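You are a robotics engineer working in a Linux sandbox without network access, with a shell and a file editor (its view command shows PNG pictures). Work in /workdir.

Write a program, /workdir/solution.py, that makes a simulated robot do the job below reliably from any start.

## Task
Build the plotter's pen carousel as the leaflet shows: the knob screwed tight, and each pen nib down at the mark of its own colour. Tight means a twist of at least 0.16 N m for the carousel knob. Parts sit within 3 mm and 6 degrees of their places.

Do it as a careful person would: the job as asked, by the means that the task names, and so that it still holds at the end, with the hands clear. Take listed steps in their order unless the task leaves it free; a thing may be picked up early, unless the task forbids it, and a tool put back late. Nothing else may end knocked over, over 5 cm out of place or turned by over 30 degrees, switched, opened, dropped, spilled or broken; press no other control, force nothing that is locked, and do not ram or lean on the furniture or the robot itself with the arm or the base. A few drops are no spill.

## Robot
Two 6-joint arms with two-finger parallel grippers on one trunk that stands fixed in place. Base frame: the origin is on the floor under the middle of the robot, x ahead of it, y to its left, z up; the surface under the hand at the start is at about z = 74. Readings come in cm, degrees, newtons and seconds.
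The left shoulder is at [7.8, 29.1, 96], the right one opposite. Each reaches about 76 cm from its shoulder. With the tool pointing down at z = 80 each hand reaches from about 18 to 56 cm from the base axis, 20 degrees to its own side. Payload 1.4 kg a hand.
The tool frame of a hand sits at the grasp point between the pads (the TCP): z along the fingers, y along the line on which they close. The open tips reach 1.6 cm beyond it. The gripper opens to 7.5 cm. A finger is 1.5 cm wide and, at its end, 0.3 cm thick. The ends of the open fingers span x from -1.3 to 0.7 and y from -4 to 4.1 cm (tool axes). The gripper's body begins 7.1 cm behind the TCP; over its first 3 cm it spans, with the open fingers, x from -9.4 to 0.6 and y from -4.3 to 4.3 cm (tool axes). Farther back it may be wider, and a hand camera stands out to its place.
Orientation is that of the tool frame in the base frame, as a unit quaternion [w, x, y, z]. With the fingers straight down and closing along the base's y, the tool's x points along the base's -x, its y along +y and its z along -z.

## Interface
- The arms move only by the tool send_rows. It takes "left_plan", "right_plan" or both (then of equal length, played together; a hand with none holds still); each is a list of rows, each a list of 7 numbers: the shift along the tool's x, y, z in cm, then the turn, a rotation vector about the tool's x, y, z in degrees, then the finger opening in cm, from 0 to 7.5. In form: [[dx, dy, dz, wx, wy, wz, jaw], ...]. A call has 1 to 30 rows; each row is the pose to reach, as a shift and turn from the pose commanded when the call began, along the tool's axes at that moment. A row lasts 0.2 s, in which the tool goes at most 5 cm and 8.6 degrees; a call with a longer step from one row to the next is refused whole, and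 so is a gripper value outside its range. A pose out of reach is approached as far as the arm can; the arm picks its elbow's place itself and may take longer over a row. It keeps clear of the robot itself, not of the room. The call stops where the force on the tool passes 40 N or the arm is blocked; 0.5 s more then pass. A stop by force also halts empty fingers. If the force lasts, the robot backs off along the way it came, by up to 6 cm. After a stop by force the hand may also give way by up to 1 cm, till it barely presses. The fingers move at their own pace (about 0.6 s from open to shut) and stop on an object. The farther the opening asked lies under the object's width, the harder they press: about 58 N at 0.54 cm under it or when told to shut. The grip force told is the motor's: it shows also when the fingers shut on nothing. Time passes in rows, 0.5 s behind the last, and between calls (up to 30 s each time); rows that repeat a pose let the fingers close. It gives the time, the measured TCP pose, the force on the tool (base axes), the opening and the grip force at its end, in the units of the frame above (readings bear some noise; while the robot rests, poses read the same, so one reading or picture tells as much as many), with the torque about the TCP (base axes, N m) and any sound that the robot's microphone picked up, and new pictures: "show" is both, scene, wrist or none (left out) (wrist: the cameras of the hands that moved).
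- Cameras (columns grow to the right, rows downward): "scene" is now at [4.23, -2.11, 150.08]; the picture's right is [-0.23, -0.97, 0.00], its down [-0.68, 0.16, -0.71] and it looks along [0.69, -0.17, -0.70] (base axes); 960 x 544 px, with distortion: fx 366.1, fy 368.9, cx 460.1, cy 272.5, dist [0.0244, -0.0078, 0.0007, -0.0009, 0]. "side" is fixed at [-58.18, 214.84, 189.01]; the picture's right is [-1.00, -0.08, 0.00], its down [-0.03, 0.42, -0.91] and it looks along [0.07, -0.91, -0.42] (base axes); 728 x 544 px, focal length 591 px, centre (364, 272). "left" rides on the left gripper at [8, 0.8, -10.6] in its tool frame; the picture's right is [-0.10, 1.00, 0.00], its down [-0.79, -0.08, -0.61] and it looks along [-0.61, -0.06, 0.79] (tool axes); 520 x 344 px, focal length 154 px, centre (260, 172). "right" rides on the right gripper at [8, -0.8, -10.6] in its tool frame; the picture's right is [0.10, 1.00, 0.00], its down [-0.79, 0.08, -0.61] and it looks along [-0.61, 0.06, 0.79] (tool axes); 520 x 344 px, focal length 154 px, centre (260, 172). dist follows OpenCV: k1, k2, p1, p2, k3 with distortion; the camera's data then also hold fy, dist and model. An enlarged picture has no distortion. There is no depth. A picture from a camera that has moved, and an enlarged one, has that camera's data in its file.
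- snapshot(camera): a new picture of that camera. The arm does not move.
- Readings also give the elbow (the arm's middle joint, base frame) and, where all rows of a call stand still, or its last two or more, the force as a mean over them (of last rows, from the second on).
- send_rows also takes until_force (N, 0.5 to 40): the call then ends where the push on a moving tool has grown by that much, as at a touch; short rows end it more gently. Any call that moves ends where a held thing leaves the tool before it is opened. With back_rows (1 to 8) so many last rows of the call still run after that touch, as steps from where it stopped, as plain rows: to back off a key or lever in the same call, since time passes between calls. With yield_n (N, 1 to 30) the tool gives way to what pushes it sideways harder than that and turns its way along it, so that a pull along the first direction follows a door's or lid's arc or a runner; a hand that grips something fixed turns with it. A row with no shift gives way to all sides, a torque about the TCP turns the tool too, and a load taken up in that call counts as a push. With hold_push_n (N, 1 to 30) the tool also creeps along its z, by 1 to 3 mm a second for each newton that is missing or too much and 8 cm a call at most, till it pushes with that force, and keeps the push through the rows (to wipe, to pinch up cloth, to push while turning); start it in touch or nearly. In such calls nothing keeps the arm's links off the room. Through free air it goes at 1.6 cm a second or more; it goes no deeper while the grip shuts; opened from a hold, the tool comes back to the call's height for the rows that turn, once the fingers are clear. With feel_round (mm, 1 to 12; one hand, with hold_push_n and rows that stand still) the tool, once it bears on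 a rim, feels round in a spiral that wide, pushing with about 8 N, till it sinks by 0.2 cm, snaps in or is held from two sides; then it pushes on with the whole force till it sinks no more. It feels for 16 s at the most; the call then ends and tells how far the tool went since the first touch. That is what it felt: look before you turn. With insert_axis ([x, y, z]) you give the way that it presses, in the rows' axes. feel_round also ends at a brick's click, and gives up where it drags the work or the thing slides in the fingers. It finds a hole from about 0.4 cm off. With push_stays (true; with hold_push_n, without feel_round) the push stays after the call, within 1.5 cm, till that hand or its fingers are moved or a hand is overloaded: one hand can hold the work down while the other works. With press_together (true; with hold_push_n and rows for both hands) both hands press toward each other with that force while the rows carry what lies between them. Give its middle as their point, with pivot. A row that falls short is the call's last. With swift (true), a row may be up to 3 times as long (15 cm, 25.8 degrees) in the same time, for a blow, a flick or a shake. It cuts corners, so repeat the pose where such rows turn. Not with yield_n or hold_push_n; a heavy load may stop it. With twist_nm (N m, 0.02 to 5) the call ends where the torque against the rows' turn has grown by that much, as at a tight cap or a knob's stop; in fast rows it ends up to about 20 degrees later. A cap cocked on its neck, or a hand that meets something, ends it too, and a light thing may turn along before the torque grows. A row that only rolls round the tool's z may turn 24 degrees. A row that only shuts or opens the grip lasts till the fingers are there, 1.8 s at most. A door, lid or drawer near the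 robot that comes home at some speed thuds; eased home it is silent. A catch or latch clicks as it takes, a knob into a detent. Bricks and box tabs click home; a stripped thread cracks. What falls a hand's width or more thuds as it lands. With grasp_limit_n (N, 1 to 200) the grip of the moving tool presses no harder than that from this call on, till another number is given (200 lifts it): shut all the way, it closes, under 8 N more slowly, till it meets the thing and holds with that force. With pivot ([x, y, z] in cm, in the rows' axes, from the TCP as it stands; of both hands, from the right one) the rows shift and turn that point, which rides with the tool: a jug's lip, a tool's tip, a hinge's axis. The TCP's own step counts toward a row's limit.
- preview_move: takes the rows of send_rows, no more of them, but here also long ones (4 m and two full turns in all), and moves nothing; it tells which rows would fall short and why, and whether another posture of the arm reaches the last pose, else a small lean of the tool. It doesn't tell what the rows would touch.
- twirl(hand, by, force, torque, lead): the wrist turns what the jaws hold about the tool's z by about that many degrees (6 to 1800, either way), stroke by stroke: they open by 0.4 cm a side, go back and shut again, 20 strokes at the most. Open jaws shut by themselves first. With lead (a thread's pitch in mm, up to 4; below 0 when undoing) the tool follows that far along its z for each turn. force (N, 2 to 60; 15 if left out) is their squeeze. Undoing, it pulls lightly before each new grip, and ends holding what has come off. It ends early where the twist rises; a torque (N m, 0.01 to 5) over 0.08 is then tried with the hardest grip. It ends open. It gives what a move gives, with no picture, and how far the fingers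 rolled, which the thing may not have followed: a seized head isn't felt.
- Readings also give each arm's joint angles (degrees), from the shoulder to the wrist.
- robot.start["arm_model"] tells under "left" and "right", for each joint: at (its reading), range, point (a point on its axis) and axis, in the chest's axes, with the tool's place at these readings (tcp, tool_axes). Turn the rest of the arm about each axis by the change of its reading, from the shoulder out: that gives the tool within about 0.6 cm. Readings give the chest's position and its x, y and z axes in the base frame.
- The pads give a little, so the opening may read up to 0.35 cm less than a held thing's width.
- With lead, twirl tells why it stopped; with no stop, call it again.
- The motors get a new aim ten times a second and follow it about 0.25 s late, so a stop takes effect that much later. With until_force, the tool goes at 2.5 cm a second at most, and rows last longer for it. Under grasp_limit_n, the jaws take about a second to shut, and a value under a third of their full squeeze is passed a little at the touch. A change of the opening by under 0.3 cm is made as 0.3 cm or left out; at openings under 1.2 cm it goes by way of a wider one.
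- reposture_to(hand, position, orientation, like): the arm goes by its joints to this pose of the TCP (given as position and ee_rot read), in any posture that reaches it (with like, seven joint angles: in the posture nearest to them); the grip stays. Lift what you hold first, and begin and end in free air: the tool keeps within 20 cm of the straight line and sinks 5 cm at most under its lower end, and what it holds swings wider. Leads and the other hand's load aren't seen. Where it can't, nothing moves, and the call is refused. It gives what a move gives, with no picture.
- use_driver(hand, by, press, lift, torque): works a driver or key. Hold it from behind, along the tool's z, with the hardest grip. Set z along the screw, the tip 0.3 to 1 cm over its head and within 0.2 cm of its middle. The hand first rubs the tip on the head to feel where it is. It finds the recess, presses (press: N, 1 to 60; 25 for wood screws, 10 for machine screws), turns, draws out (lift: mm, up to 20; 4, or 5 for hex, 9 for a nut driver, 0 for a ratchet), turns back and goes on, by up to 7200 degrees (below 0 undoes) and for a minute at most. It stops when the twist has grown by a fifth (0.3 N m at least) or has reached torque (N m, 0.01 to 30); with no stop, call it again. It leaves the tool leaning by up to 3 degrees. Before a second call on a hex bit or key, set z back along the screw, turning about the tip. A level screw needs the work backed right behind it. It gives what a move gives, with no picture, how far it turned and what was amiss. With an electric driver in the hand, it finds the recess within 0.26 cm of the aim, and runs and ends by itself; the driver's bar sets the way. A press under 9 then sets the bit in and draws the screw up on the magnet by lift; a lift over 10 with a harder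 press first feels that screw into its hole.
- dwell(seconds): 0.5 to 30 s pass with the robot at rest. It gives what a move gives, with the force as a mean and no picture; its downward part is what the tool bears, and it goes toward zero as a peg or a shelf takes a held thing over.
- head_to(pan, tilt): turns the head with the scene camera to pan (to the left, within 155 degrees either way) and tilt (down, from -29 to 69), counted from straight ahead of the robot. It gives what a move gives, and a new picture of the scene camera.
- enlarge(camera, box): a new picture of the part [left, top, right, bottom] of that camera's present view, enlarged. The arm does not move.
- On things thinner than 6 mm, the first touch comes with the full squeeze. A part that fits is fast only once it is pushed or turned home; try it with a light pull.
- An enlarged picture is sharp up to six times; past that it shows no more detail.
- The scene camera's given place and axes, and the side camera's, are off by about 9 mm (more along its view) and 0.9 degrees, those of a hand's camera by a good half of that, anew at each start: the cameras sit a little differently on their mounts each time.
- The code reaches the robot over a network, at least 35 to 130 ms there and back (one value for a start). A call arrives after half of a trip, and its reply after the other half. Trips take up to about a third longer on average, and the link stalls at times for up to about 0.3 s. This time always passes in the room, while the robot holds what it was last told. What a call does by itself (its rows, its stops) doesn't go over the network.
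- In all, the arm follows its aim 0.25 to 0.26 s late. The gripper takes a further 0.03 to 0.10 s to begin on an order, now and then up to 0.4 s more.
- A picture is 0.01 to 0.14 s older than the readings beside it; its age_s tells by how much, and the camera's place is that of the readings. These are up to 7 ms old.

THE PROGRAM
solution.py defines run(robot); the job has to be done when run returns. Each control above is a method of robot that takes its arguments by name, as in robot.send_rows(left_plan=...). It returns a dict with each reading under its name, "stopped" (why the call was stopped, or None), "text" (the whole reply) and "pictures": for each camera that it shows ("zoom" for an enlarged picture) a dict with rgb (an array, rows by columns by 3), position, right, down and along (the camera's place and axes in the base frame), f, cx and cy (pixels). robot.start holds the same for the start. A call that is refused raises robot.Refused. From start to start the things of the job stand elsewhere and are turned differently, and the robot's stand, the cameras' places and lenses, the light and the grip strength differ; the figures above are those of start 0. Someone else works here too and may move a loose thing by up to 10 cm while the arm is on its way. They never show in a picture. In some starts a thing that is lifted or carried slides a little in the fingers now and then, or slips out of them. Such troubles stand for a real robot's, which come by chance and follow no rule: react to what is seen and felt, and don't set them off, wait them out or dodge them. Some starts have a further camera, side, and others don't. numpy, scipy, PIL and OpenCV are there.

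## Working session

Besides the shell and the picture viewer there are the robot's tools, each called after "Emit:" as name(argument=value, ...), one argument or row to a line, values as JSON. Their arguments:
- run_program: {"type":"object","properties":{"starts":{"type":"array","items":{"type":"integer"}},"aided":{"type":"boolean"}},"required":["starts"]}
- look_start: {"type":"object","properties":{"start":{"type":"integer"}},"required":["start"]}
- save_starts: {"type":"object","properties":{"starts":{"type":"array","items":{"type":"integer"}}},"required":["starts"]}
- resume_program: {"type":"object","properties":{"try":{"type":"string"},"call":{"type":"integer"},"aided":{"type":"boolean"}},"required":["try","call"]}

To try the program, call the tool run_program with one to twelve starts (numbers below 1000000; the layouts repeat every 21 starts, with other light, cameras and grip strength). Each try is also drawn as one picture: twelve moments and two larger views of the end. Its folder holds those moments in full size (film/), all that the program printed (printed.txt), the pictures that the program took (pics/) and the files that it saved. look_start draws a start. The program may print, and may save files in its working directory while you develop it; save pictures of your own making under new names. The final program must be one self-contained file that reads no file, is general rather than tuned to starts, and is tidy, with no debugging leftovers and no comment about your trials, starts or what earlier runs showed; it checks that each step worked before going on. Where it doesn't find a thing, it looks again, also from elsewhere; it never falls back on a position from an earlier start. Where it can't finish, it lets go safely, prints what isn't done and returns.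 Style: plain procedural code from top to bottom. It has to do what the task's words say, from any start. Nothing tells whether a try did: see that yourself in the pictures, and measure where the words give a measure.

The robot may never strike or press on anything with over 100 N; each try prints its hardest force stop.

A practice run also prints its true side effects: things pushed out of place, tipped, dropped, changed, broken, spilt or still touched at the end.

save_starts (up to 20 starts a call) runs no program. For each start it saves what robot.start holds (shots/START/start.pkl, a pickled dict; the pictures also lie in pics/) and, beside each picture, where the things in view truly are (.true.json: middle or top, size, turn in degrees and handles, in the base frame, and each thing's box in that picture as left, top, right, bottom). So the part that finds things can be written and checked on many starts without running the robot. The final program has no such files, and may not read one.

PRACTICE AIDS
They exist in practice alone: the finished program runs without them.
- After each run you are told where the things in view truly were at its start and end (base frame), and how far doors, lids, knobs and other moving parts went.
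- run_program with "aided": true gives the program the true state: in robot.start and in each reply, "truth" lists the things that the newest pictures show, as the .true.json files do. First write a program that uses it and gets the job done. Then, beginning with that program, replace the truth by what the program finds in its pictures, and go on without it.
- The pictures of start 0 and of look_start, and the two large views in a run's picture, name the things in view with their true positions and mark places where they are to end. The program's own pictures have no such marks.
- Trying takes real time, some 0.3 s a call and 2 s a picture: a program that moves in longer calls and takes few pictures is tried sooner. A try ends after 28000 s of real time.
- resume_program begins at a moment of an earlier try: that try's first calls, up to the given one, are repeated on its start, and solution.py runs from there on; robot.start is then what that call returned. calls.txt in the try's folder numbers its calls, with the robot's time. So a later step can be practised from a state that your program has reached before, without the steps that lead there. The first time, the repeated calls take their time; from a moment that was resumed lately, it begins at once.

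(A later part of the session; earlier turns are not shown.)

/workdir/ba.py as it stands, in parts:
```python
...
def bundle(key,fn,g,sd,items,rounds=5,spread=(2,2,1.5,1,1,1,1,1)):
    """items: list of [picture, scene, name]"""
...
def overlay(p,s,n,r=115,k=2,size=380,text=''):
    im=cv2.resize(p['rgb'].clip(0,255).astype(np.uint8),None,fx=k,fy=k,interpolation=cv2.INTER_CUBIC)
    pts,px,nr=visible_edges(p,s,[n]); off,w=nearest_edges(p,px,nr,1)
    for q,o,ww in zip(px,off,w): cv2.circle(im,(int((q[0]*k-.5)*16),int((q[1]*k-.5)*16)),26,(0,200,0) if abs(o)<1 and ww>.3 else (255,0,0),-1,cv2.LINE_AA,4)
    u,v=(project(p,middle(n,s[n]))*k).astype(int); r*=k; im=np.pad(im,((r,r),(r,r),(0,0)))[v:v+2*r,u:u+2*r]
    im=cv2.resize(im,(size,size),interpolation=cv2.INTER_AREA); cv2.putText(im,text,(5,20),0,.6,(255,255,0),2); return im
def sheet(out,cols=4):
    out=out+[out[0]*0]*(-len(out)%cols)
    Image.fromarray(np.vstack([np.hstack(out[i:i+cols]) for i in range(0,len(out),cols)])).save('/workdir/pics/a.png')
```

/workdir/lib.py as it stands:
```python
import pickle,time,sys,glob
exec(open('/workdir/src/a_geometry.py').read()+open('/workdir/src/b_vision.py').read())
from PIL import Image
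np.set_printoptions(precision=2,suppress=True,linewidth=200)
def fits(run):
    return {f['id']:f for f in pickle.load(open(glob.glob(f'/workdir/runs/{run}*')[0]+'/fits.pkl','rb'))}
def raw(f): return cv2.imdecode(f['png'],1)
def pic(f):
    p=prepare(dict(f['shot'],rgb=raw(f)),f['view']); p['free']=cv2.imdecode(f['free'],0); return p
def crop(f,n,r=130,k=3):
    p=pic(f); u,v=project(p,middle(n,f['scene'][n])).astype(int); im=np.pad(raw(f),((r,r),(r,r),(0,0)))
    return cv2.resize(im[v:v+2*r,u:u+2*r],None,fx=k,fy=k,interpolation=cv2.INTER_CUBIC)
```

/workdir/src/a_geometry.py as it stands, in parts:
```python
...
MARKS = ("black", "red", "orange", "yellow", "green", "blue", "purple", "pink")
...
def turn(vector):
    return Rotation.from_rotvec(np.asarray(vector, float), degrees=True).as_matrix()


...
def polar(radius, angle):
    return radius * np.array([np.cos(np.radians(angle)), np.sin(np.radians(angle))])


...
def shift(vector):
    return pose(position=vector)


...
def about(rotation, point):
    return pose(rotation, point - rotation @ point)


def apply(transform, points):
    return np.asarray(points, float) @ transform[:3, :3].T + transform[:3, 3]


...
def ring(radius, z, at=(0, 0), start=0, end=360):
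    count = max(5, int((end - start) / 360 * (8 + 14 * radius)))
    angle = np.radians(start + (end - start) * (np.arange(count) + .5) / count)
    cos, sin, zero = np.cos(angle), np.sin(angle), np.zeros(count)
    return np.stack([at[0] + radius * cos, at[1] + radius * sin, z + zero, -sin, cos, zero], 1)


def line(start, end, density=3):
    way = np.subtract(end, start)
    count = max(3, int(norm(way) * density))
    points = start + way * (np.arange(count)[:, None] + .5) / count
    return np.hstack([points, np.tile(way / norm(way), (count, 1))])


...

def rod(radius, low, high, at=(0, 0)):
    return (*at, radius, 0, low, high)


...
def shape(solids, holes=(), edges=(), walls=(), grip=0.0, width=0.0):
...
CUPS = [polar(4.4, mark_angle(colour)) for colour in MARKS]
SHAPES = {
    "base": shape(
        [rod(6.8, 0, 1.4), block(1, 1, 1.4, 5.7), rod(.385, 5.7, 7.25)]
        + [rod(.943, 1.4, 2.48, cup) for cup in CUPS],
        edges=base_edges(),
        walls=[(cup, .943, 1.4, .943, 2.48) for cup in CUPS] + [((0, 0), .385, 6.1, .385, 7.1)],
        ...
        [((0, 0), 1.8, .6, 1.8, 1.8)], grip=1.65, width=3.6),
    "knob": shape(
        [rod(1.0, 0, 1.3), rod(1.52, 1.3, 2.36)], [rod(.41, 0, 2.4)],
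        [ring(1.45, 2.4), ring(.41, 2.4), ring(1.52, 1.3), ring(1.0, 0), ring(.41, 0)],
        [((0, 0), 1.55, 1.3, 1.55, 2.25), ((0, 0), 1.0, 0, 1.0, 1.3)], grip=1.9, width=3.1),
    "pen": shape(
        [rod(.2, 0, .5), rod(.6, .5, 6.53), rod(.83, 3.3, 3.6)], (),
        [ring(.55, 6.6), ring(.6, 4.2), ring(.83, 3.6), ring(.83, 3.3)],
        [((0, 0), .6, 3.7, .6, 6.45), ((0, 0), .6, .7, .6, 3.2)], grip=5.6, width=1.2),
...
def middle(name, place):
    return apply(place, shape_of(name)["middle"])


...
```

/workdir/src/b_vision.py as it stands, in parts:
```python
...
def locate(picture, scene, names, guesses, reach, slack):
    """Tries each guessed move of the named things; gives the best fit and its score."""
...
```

```bash
cd /workdir && cat > /tmp/k.py <<'E'
exec(open('/workdir/ba.py').read())
def scallops(rp,rv,z):
    c=[(*polar(rv if i%2 else rp,15*i),z) for i in range(24)]
    return np.vstack([line(c[i-1],c[i],8) for i in range(24)])
def knob(g):
    rp,rv,z0,z1,rt,rh,rc,dh,rn,cn,zb,rb,b=g
    return shape([rod(.98,.15,1.15),rod(.88,.1,.2),rod(1.5,1.2,2.32),rod(1.42,1.13,2.4)],[rod(.41,0,2.4),rod(.47,2.3,2.5),rod(.47,-.1,.2)],
      [scallops(rp,rv,z0),scallops(rp,rv,z1),ring(rt,2.4),ring(rb,zb),ring(rc,2.4),ring(rh,2.4-dh),ring(rc,b),ring(rh,b+dh),ring(rn,b+cn),ring(rn-cn,b),ring(rn,zb-.08)],
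      [((0,0),rn,.2,rn,1.),((0,0),1.57,1.25,1.57,2.25)],grip=1.9,width=3.1)
g,_,_=pickle.load(open('/tmp/kn2.pkl','rb'))
SHAPES['knob']=knob(g)
F=fits('009_start3')
for i in (82,85,88,91,94,97,100,103,106,108,110,112,114,115):
    f=F[i]; p=pic(f); s=dict(f['scene']); c=middle('knob',s['knob']); eye=p['view'][:3,3]; way=(c-eye)/norm(c-eye)
    best=None
    for d in (-.4,0,.4,.8):
        gs=[shift(way*d)@about(turn(s['knob'][:3,2]*a),c) for a in (0,7.5,15,22.5)]
        ch,sc=locate(p,s,['knob'],gs,.5,(10,1))
        if best is None or sc>best[1]: best=ch,sc
    K=inv(s['base'])@best[0]@s['knob']; top=apply(K,(0,0,2.4)); e=apply(inv(s['base']),eye); w=top-e
    k=-(e[:2]@w[:2])/(w[:2]@w[:2])
    print(i,round(best[1],2),'top',top,'axis',np.degrees(K[:2,2]),'scale',round(k,3),'top then',e+k*w, 'tool',apply(inv(f['tools']['right']),apply(s['base'],top)))
E
python3 /tmp/k.py; W=200 ./lg 009_start3 'bring_over right' 400 'twirl|lead|true|knob 0' | tail -42 | cut -c1-170 | grep -v base | head -5;  grep -E 'L(8[0-9]|9[0-9]|1[01][0-9]) knob' runs/009_start3/log.txt | sed -E 's/.*(L[0-9]+).*true/\1/' | tr '\n' ' '
```

```text
82 0.55 top [ 0.8   0.15 12.87] axis [4.5  2.86] scale 0.994 top then [ 0.81  0.1  12.93] tool [-0.02 -0.02  0.46]
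85 0.55 top [-0.04  0.06 10.24] axis [-2.66  1.76] scale 0.993 top then [-0.04  0.   10.31] tool [-0.02 -0.02  0.45]
88 0.56 top [-0.13 -0.52 10.27] axis [0.63 2.2 ] scale 1.06 top then [-0.15 -0.01  9.61] tool [-0.02 -0.02  0.46]
91 0.56 top [-0.05 -0.42 10.36] axis [0.42 1.94] scale 1.048 top then [-0.06 -0.    9.84] tool [-0.03 -0.02  0.46]
94 0.56 top [-0.05 -0.38 10.41] axis [0.32 1.44] scale 1.043 top then [-0.06 -0.    9.94] tool [-0.03 -0.02  0.46]
97 0.56 top [ 0.03 -0.31 10.37] axis [0.14 1.61] scale 1.036 top then [0.02 0.   9.98] tool [-0.03 -0.02  0.46]
100 0.56 top [ 0.05 -0.43  9.7 ] axis [0.19 0.09] scale 1.05 top then [0.04 0.   9.16] tool [-0.01 -0.02  0.47]
103 0.58 top [ 0.05 -0.41  9.59] axis [0.23 0.09] scale 1.051 top then [0.04 0.   9.04] tool [ 0.5  -0.18  0.47]
106 0.58 top [ 0.06 -0.41  9.33] axis [0.16 0.19] scale 1.05 top then [0.04 0.   8.79] tool [ 0.4  -0.14  0.42]
108 0.56 top [ 0.08 -0.4   9.08] axis [0.24 0.12] scale 1.05 top then [0.04 0.   8.54] tool [ 0.5  -0.11  0.44]
110 0.57 top [ 0.24 -0.37  8.94] axis [0.14 0.13] scale 1.052 top then [0.03 0.02 8.4 ] tool [ 0.49 -0.06  0.27]
112 0.57 top [ 0.21 -0.38  8.94] axis [0.17 0.1 ] scale 1.052 top then [0.03 0.01 8.4 ] tool [0.48 0.03 0.27]
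114 0.58 top [ 0.19 -0.39  8.94] axis [0.15 0.12] scale 1.051 top then [0.03 0.01 8.4 ] tool [ 0.37 -0.03  0.2 ]
115 0.6 top [ 0.19 -0.41  8.97] axis [-0.09  0.31] scale 1.054 top then [0.03 0.01 8.41] tool [ 0.39 -0.03  0.18]
 L80 knob 0.37 g65 at [32.7 -30.23 77.26] moved [-0.16 -0.11 0.06] [-5.1 -0.3 0.1] tilt 5.7 y125.0 t0
 L82 knob 0.36 g3 at [35.56 -6.37 85.26] moved [0.25 0.39 -0.52] [1.9 4.1 0.] tilt 4.6 y165.0 t5
 L83 knob 0.40 g65 at [35.23 -6.68 85.76] moved [-0.08 0.08 -0.02] [3.8 6. -0.] tilt 7.2 y165.0 t5
 L85 knob 0.34 g1 at [34.83 -6.21 83.1] moved [0.01 0.01 -0.01] [-0.9 -0.1 0.] tilt 1.2 y166.0 t3
 L86 knob 0.40 g65 at [35.2 -5.93 82.63] moved [0.38 0.28 -0.48] [-1.8 -1.8 0.] tilt 2.7 y166.0 t3
L80 [33.3, -29.8, 77.0] y125.0 t0 L82 [35.9, -6.5, 85.1] y165.0 t5 L83 [35.9, -6.5, 85.1] y165.0 t5 L85 [35.4, -6.0, 82.5] y166.0 t3 L86 [35.4, -6.0, 82.5] y166.0 t3 L88 [34.8, -6.3, 82.5] y165.0 t2 L89 [34.8, -6.3, 82.5] y165.0 t2 L91 [35.0, -6.3, 82.6] y165.0 t2 L92 [35.0, -6.3, 82.6] y165.0 t2 L94 [35.1, -6.2, 82.8] y165.0 t1 L95 [35.1, -6.2, 82.8] y165.0 t1 L97 [35.1, -6.3, 82.7] y166.0 t1 L98 [35.1, -6.3, 82.7] y166.0 t1 L100 [35.0, -6.4, 82.0] y166.0 t0 L101 [35.0, -6.4, 82.0] y166.0 t0 L103 [35.0, -6.4, 81.9] y176.0 t0 L104 [35.0, -6.4, 81.9] y176.0 t0 L106 [35.0, -6.4, 81.6] y180.0 t0 L108 [35.0, -6.4, 81.4] y-179.0 t0 L110 [35.0, -6.4, 81.2] y174.0 t0 L112 [35.0, -6.4, 81.2] y168.0 t0 L114 [35.0, -6.4, 81.2] y166.0 t0 L115 [35.0, -6.4, 81.2] y166.0 t0 
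```

```bash
cd /workdir && python3 - <<'E'
import re
s=open('src/a_geometry.py').read()
old=s[s.index('    "knob": shape('):s.index('    "pen": shape(')]
new='''    "knob": shape(
        [rod(1.035, .09, 1.1), rod(.94, 0, .1), rod(1.58, 1.15, 2.32), rod(1.5, 1.07, 2.4)],
        [rod(.43, 0, 2.4), rod(.49, -.1, .1), rod(.49, 2.3, 2.5)],
        [flutes(1.17), flutes(2.31), ring(1.5, 2.4), ring(.514, 2.4), ring(.433, 2.31), ring(1.54, 1.07),
         ring(1.035, .99), ring(1.035, .08), ring(.945, 0), ring(.514, 0), ring(.433, .08)],
        [((0, 0), 1.65, 1.2, 1.65, 2.25), ((0, 0), 1.035, .1, 1.035, .95)], grip=1.9, width=3.1),
'''
s=s.replace(old,new)
s=s.replace('''def rod(radius''','''def flutes(z):
    corners = [(*polar(1.577 if i % 2 else 1.68, 15 * i), z) for i in range(24)]
    return np.vstack([line(corners[i - 1], corners[i]) for i in range(24)])


def rod(radius''')
open('src/a_geometry.py','w').write(s)
E
cat > /tmp/k.py <<'E'
exec(open('/workdir/ba.py').read())
def tube(g):
    ro,d,rt,ra,ri,di,h=g
    return shape([rod(ro-.01,.08,h-.08),rod(rt-.02,0,h)],[rod(ri+.02,0,h)],
      [ring(r,z) for r,dd in ((ro,d),(rt,0),(ra,0),(ri,di)) for z in (dd,h-dd)],[((0,0),ro,.1,ro,h-.1)],grip=1.9,width=3.6)
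def pen(g):
    rc,rt,ct,zc,rf,z1,z0,rb,h=g
    return shape([rod(.2,0,.5),rod(rb,.5,4.2),rod(rc,4.2,h-.07),rod(rf,z0,z1)],(),
      [ring(rt,h),ring(rc,h-ct),ring(rc,zc),ring(rf,z1),ring(rf,z0)],[((0,0),rc,4.3,rc,h-.15),((0,0),rb,3.7,rb,4.1),((0,0),rb,.7,rb,3.2)],grip=5.6,width=1.2)
out=[]
for key,fn,g,sd,names in (('tube',tube,[1.8,.08,1.72,1.55,1.48,.07,2.8],[.1]*6+[.001],('tube',)),('pen',pen,[.6,.52,.08,4.2,.83,3.6,3.3,.6,6.6],[.001]+[.1]*7+[.001],('red','black'))):
    SHAPES[key]=fn(g); items=[];ids=[]
    for run in ('008_start4','008_start7','009_start3','009_start4'):
        for f in fits(run).values():
            n=f['names'][0]
            if n in names:
                p=pic(f); s=dict(f['scene']); c=middle(n,s[n]); eye=p['view'][:3,3]; way=(c-eye)/norm(c-eye)
                ch,sc=locate(p,s,[n],[shift(way*d) for d in (-.4,0,.4)],.4,(6,1)); s[n]=ch@s[n]
                items.append([p,s,n]); ids.append((run,f['id'],f))
    g,sc=bundle(key,fn,g,sd,items,6,(2,2,1.5,1,1,1))
    for (p,s,n),(run,i,f),q in zip(items,ids,sc):
        K=inv(s['base'])@s[n]; H=2.8 if n=='tube' else 6.6; top=apply(K,(0,0,H)); e=apply(inv(s['base']),p['view'][:3,3]); w=top-e
        at=np.zeros(2) if n=='tube' else CUPS[MARKS.index(n)]
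        k=-((e[:2]-at)@w[:2])/(w[:2]@w[:2])
        if norm(top[:2]-at)<1: print(run,i,n,round(q,2),'top',top-(*at,0),'axis',np.degrees(K[:2,2]),'scale',round(k,3),'top then',e+k*w-(*at,0))
    out+=[overlay(*it,r=170,text=f'{i[1]} {s:.2f}') for it,i,s in zip(items,ids,sc)][0:18:3]
sheet(out)
E
python3 /tmp/k.py
```

```text
0 0.661 [1.795, 0.08, 1.717, 1.545, 1.468, 0.082, 2.8]
1 0.676 [1.794, 0.079, 1.714, 1.542, 1.467, 0.087, 2.8]
2 0.677 [1.793, 0.079, 1.713, 1.542, 1.468, 0.088, 2.8]
3 0.68 [1.794, 0.08, 1.713, 1.542, 1.468, 0.087, 2.8]
4 0.679 [1.794, 0.08, 1.713, 1.543, 1.468, 0.087, 2.8]
5 0.679 [1.794, 0.08, 1.713, 1.543, 1.468, 0.086, 2.8]
008_start4 34 tube 0.71 top [ 0.02 -0.05 11.94] axis [-0.   -0.28] scale 1.004 top then [ 0.02  0.   11.9 ]
008_start4 36 tube 0.65 top [-0.03 -0.03  9.02] axis [-0.09 -1.46] scale 1.003 top then [-0.03 -0.    9.  ]
008_start4 38 tube 0.64 top [-0.06 -0.11  7.93] axis [-0.02 -1.7 ] scale 1.009 top then [-0.06 -0.    7.87]
008_start4 40 tube 0.64 top [ 0.06 -0.06  6.08] axis [ 0.38 -1.4 ] scale 1.006 top then [0.06 0.   6.04]
008_start4 42 tube 0.64 top [ 0.08 -0.06  4.3 ] axis [ 0.33 -0.22] scale 1.006 top then [0.07 0.01 4.26]
008_start7 31 tube 0.57 top [ 0.51  0.15 11.31] axis [-0.8  -1.26] scale 0.988 top then [ 0.52  0.03 11.38]
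008_start7 33 tube 0.69 top [-0.08 -0.2   9.19] axis [0.   0.17] scale 1.019 top then [-0.1  -0.01  9.07]
008_start7 35 tube 0.65 top [-0.02  0.08  9.18] axis [-1.87 -0.49] scale 0.992 top then [-0.02 -0.    9.23]
008_start7 37 tube 0.68 top [-0.11 -0.04  9.07] axis [-0.21  0.76] scale 1.003 top then [-0.12 -0.01  9.05]
008_start7 39 tube 0.7 top [ 0.06 -0.06  9.06] axis [-0.02  1.19] scale 1.006 top then [0.05 0.   9.02]
008_start7 41 tube 0.68 top [ 0.06 -0.02  8.16] axis [-0.06  0.99] scale 1.002 top then [0.06 0.   8.15]
008_start7 43 tube 0.65 top [ 0.06 -0.01  6.07] axis [0.01 1.02] scale 1.001 top then [0.06 0.   6.07]
008_start7 45 tube 0.71 top [ 0.03 -0.04  4.25] axis [-0.35  0.88] scale 1.004 top then [0.02 0.   4.22]
009_start3 35 tube 0.69 top [ 0.04  0.1  12.14] axis [ 0.   -0.19] scale 0.991 top then [ 0.03 -0.   12.2 ]
009_start3 37 tube 0.68 top [ 0.02 -0.04  8.99] axis [-0.   -0.04] scale 1.004 top then [ 0.02 -0.    8.96]
009_start3 39 tube 0.68 top [ 0.02 -0.05  8.13] axis [ 0.07 -0.18] scale 1.004 top then [ 0.02 -0.    8.1 ]
009_start3 41 tube 0.67 top [ 0.01 -0.06  6.  ] axis [ 0.03 -0.15] scale 1.005 top then [ 0.01 -0.    5.97]
009_start3 43 tube 0.71 top [0.02 0.03 4.2 ] axis [-0.07 -0.14] scale 0.997 top then [ 0.02 -0.    4.22]
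009_start4 33 tube 0.7 top [-0.07 -0.21 11.82] axis [ 0.01 -0.04] scale 1.019 top then [-0.09 -0.01 11.68]
009_start4 35 tube 0.64 top [ 0.05 -0.08  9.1 ] axis [ 0.1  -0.23] scale 1.008 top then [0.04 0.   9.04]
009_start4 37 tube 0.63 top [ 0.03 -0.04  8.05] axis [ 0.07 -0.21] scale 1.004 top then [0.03 0.   8.03]
009_start4 39 tube 0.63 top [-0.04 -0.07  6.  ] axis [ 0.18 -0.24] scale 1.006 top then [-0.05 -0.    5.95]
009_start4 41 tube 0.65 top [-0.06 -0.01  4.2 ] axis [ 0.16 -0.18] scale 1.0 top then [-0.06 -0.    4.19]
0 0.597 [0.6, 0.52, 0.065, 4.242, 0.819, 3.665, 3.362, 0.577, 6.6]
1 0.647 [0.6, 0.52, 0.059, 4.257, 0.816, 3.681, 3.381, 0.572, 6.6]
2 0.653 [0.6, 0.519, 0.057, 4.26, 0.815, 3.684, 3.383, 0.572, 6.6]
3 0.653 [0.6, 0.517, 0.056, 4.258, 0.815, 3.682, 3.381, 0.572, 6.6]
4 0.652 [0.6, 0.516, 0.057, 4.258, 0.815, 3.681, 3.379, 0.572, 6.6]
5 0.651 [0.6, 0.514, 0.057, 4.258, 0.815, 3.68, 3.379, 0.572, 6.6]
008_start4 60 red 0.67 top [ 0.29 -0.79 16.55] axis [0.17 2.31] scale 1.071 top then [ 0.35 -0.02 16.07]
008_start4 62 red 0.71 top [ 0.07 -0.14 11.97] axis [-0.09  1.75] scale 1.012 top then [ 0.07 -0.   11.89]
008_start4 64 red 0.7 top [ 0.08 -0.11 11.93] axis [0.02 1.87] scale 1.01 top then [ 0.09 -0.01 11.87]
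008_start4 66 red 0.71 top [-0.07 -0.13 11.89] axis [0.04 2.39] scale 1.012 top then [-0.06  0.   11.81]
008_start4 68 red 0.72 top [-0.07 -0.15 10.85] axis [0.08 2.48] scale 1.014 top then [-0.06  0.   10.75]
008_start4 70 red 0.69 top [-0.04 -0.03  9.49] axis [0.15 1.61] scale 1.003 top then [-0.03  0.    9.47]
008_start4 72 red 0.7 top [-0.   -0.15  8.23] axis [0.4  1.96] scale 1.014 top then [ 0.   -0.    8.14]
008_start4 77 black 0.64 top [-0.6   0.38 16.78] axis [0.43 0.  ] scale 1.041 top then [-0.11  0.49 16.5 ]
008_start4 79 black 0.63 top [-0.27 -0.07 11.93] axis [1.26 0.37] scale 1.023 top then [ 0.   -0.01 11.77]
008_start4 81 black 0.61 top [-0.23 -0.03 10.75] axis [1.25 0.39] scale 1.019 top then [-0.    0.02 10.62]
008_start4 83 black 0.6 top [-0.21 -0.03  9.53] axis [1.28 0.35] scale 1.018 top then [-0.    0.02  9.41]
008_start4 85 black 0.63 top [-0.24 -0.03  8.27] axis [1.1  0.38] scale 1.02 top then [-0.01  0.02  8.14]
008_start7 65 red 0.67 top [-0.46  0.17 16.55] axis [0.06 0.75] scale 0.986 top then [-0.46  0.02 16.63]
008_start7 67 red 0.69 top [-0.04 -0.19 11.93] axis [0.23 1.13] scale 1.018 top then [-0.04  0.   11.82]
008_start7 69 red 0.67 top [-0.03 -0.19 10.8 ] axis [0.24 1.29] scale 1.018 top then [-0.03  0.   10.68]
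008_start7 71 red 0.66 top [ 0.09 -0.25  9.52] axis [0.11 0.79] scale 1.023 top then [ 0.1  -0.    9.37]
008_start7 73 red 0.65 top [-0.01 -0.12  8.2 ] axis [-0.26  0.83] scale 1.011 top then [-0.    0.    8.13]
008_start7 78 black 0.64 top [ 0.07 -0.58 16.3 ] axis [ 0.32 -2.02] scale 0.966 top then [-0.25 -0.34 16.55]
008_start7 80 black 0.58 top [-0.28  0.13 11.98] axis [ 0.38 -0.33] scale 1.026 top then [-0.04 -0.06 11.79]
008_start7 82 black 0.61 top [-0.14  0.19 10.83] axis [ 0.7  -0.75] scale 1.02 top then [ 0.04  0.06 10.69]
008_start7 84 black 0.61 top [-0.14  0.19  9.47] axis [ 0.8  -0.79] scale 1.019 top then [0.04 0.05 9.33]
008_start7 86 black 0.63 top [-0.14  0.04  8.34] axis [ 0.75 -0.21] scale 1.012 top then [-0.03 -0.04  8.26]
```

View /workdir/pics/a.png

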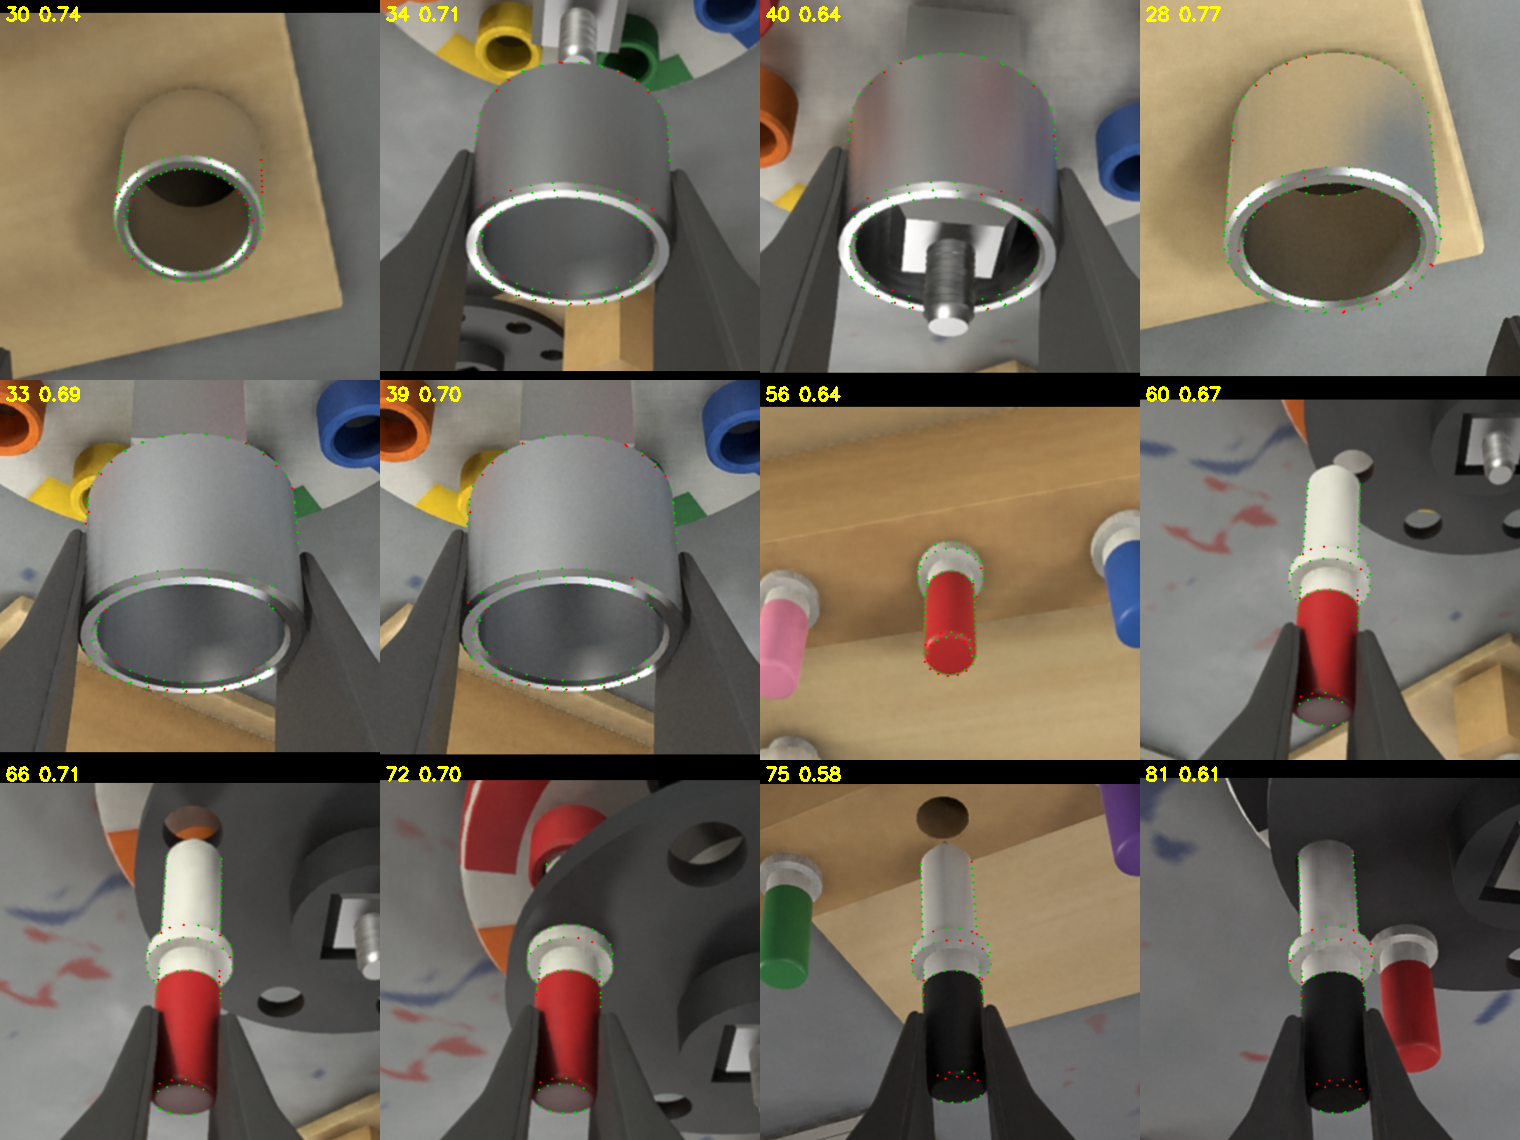

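```bash
cd /workdir && cat > /tmp/k.py <<'E'
exec(open('/workdir/ba.py').read())
def pen(g):
    rc,rt,ct,zc,rf,z1,z0,rb,h,ze=g
    return shape([rod(.2,0,.5),rod(rb,ze,4.2),rod(rc,4.2,h-.06),rod(rf,z0,z1)],(),
      [ring(rt,h),ring(rc,h-ct),ring(rc,zc),ring(rf,z1),ring(rf,z0),ring(rb,ze)],[((0,0),rc,4.3,rc,h-.15),((0,0),rb,3.7,rb,4.1),((0,0),rb,ze+.1,rb,3.2)],grip=5.6,width=1.2)
out=[]
for key,fn,g,sd,names in (('pen',pen,[.61,.523,.06,4.22,.83,3.63,3.32,.582,6.6,.6],[.001]+[.1]*7+[.001,.3],('red','black')),):
    SHAPES[key]=fn(g); items=[];ids=[]
    for run in ('008_start4','008_start7'):
        for f in fits(run).values():
            n=f['names'][0]
            if n in names:
                p=pic(f); s=dict(f['scene']); c=middle(n,s[n]); eye=p['view'][:3,3]; way=(c-eye)/norm(c-eye)
                ch,sc=locate(p,s,[n],[shift(way*d) for d in (-.4,0,.4)],.4,(6,1)); s[n]=ch@s[n]
                items.append([p,s,n]); ids.append((run,f['id'],f))
    g,sc=bundle(key,fn,g,sd,items,9,(4,4,3,2,2,1.5,1,1,1))
    for (p,s,n),(run,i,f),q in zip(items,ids,sc):
        K=inv(s['base'])@s[n]; H=2.8 if n=='tube' else 6.6; top=apply(K,(0,0,H)); e=apply(inv(s['base']),p['view'][:3,3]); w=top-e
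        at=np.zeros(2) if n=='tube' else CUPS[MARKS.index(n)]
        k=-((e[:2]-at)@w[:2])/(w[:2]@w[:2])
        if norm(top[:2]-at)<.4: print(run,i,n,round(q,2),'top',top-(*at,0),'foot',K[:3,3]-(*at,0),'axis',np.degrees(K[:2,2]),'scale',round(k,3))
    out+=[overlay(*it,r=170,text=f'{i[1]} {s:.2f}',size=500) for it,i,s in zip(items,ids,sc)][2:30:5]
sheet(out,3)
E
python3 /tmp/k.py
```

```text
0 0.64 [0.61, 0.536, 0.053, 4.236, 0.829, 3.651, 3.347, 0.58, 6.6, 0.757]
1 0.653 [0.61, 0.541, 0.05, 4.238, 0.829, 3.657, 3.355, 0.579, 6.6, 0.813]
2 0.655 [0.61, 0.541, 0.05, 4.236, 0.829, 3.655, 3.351, 0.58, 6.6, 0.815]
3 0.655 [0.61, 0.541, 0.049, 4.235, 0.828, 3.651, 3.346, 0.58, 6.6, 0.803]
4 0.655 [0.61, 0.542, 0.049, 4.235, 0.828, 3.651, 3.346, 0.58, 6.6, 0.796]
5 0.656 [0.61, 0.544, 0.046, 4.238, 0.827, 3.652, 3.345, 0.581, 6.6, 0.785]
6 0.656 [0.61, 0.546, 0.044, 4.239, 0.826, 3.651, 3.344, 0.581, 6.6, 0.773]
7 0.656 [0.61, 0.548, 0.042, 4.241, 0.826, 3.652, 3.344, 0.581, 6.6, 0.768]
8 0.656 [0.61, 0.55, 0.041, 4.242, 0.826, 3.653, 3.344, 0.581, 6.6, 0.766]
008_start4 62 red 0.68 top [ 0.07 -0.04 11.88] foot [ 0.09 -0.13  5.28] axis [-0.13  0.83] scale 1.003
008_start4 64 red 0.68 top [ 0.08 -0.01 11.84] foot [ 0.09 -0.12  5.24] axis [-0.05  0.9 ] scale 1.001
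008_start4 66 red 0.7 top [-0.06 -0.03 11.8 ] foot [-0.06 -0.19  5.2 ] axis [0.01 1.35] scale 1.003
008_start4 68 red 0.71 top [-0.07 -0.07 10.77] foot [-0.07 -0.23  4.17] axis [-0.01  1.41] scale 1.006
008_start4 70 red 0.65 top [-0.03  0.06  9.41] foot [-0.04 -0.01  2.81] axis [0.1  0.54] scale 0.995
008_start4 72 red 0.66 top [-0.    0.09  8.08] foot [-0.03 -0.26  1.49] axis [0.19 2.97] scale 0.992
008_start4 79 black 0.63 top [-0.1  -0.03 11.81] foot [-0.23 -0.08  5.21] axis [1.19 0.36] scale 1.008
008_start4 81 black 0.59 top [-0.07  0.   10.64] foot [-0.18 -0.04  4.04] axis [0.98 0.34] scale 1.005
008_start4 83 black 0.58 top [-0.05  0.01  9.42] foot [-0.17 -0.03  2.82] axis [1.05 0.33] scale 1.004
008_start4 85 black 0.62 top [-0.07  0.01  8.16] foot [-0.17 -0.03  1.56] axis [0.89 0.3 ] scale 1.006
008_start7 67 red 0.71 top [-0.04 -0.03 11.82] foot [-0.07 -0.17  5.22] axis [0.24 1.22] scale 1.003
008_start7 69 red 0.71 top [-0.03 -0.07 10.7 ] foot [-0.05 -0.15  4.1 ] axis [0.23 0.7 ] scale 1.007
008_start7 71 red 0.66 top [ 0.1  -0.08  9.41] foot [ 0.08 -0.19  2.81] axis [0.16 0.94] scale 1.007
008_start7 73 red 0.65 top [0.01 0.05 8.09] foot [ 0.02 -0.07  1.49] axis [-0.13  1.08] scale 0.995
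008_start7 80 black 0.62 top [-0.14  0.02 11.85] foot [-0.19  0.06  5.25] axis [ 0.41 -0.4 ] scale 1.011
008_start7 82 black 0.65 top [-0.02  0.1  10.71] foot [-0.08  0.17  4.12] axis [ 0.52 -0.65] scale 1.006
008_start7 84 black 0.65 top [-0.01  0.09  9.35] foot [-0.08  0.17  2.75] axis [ 0.59 -0.7 ] scale 1.005
008_start7 86 black 0.66 top [-0.01 -0.06  8.22] foot [-0.07 -0.04  1.62] axis [ 0.56 -0.16] scale 0.998
```

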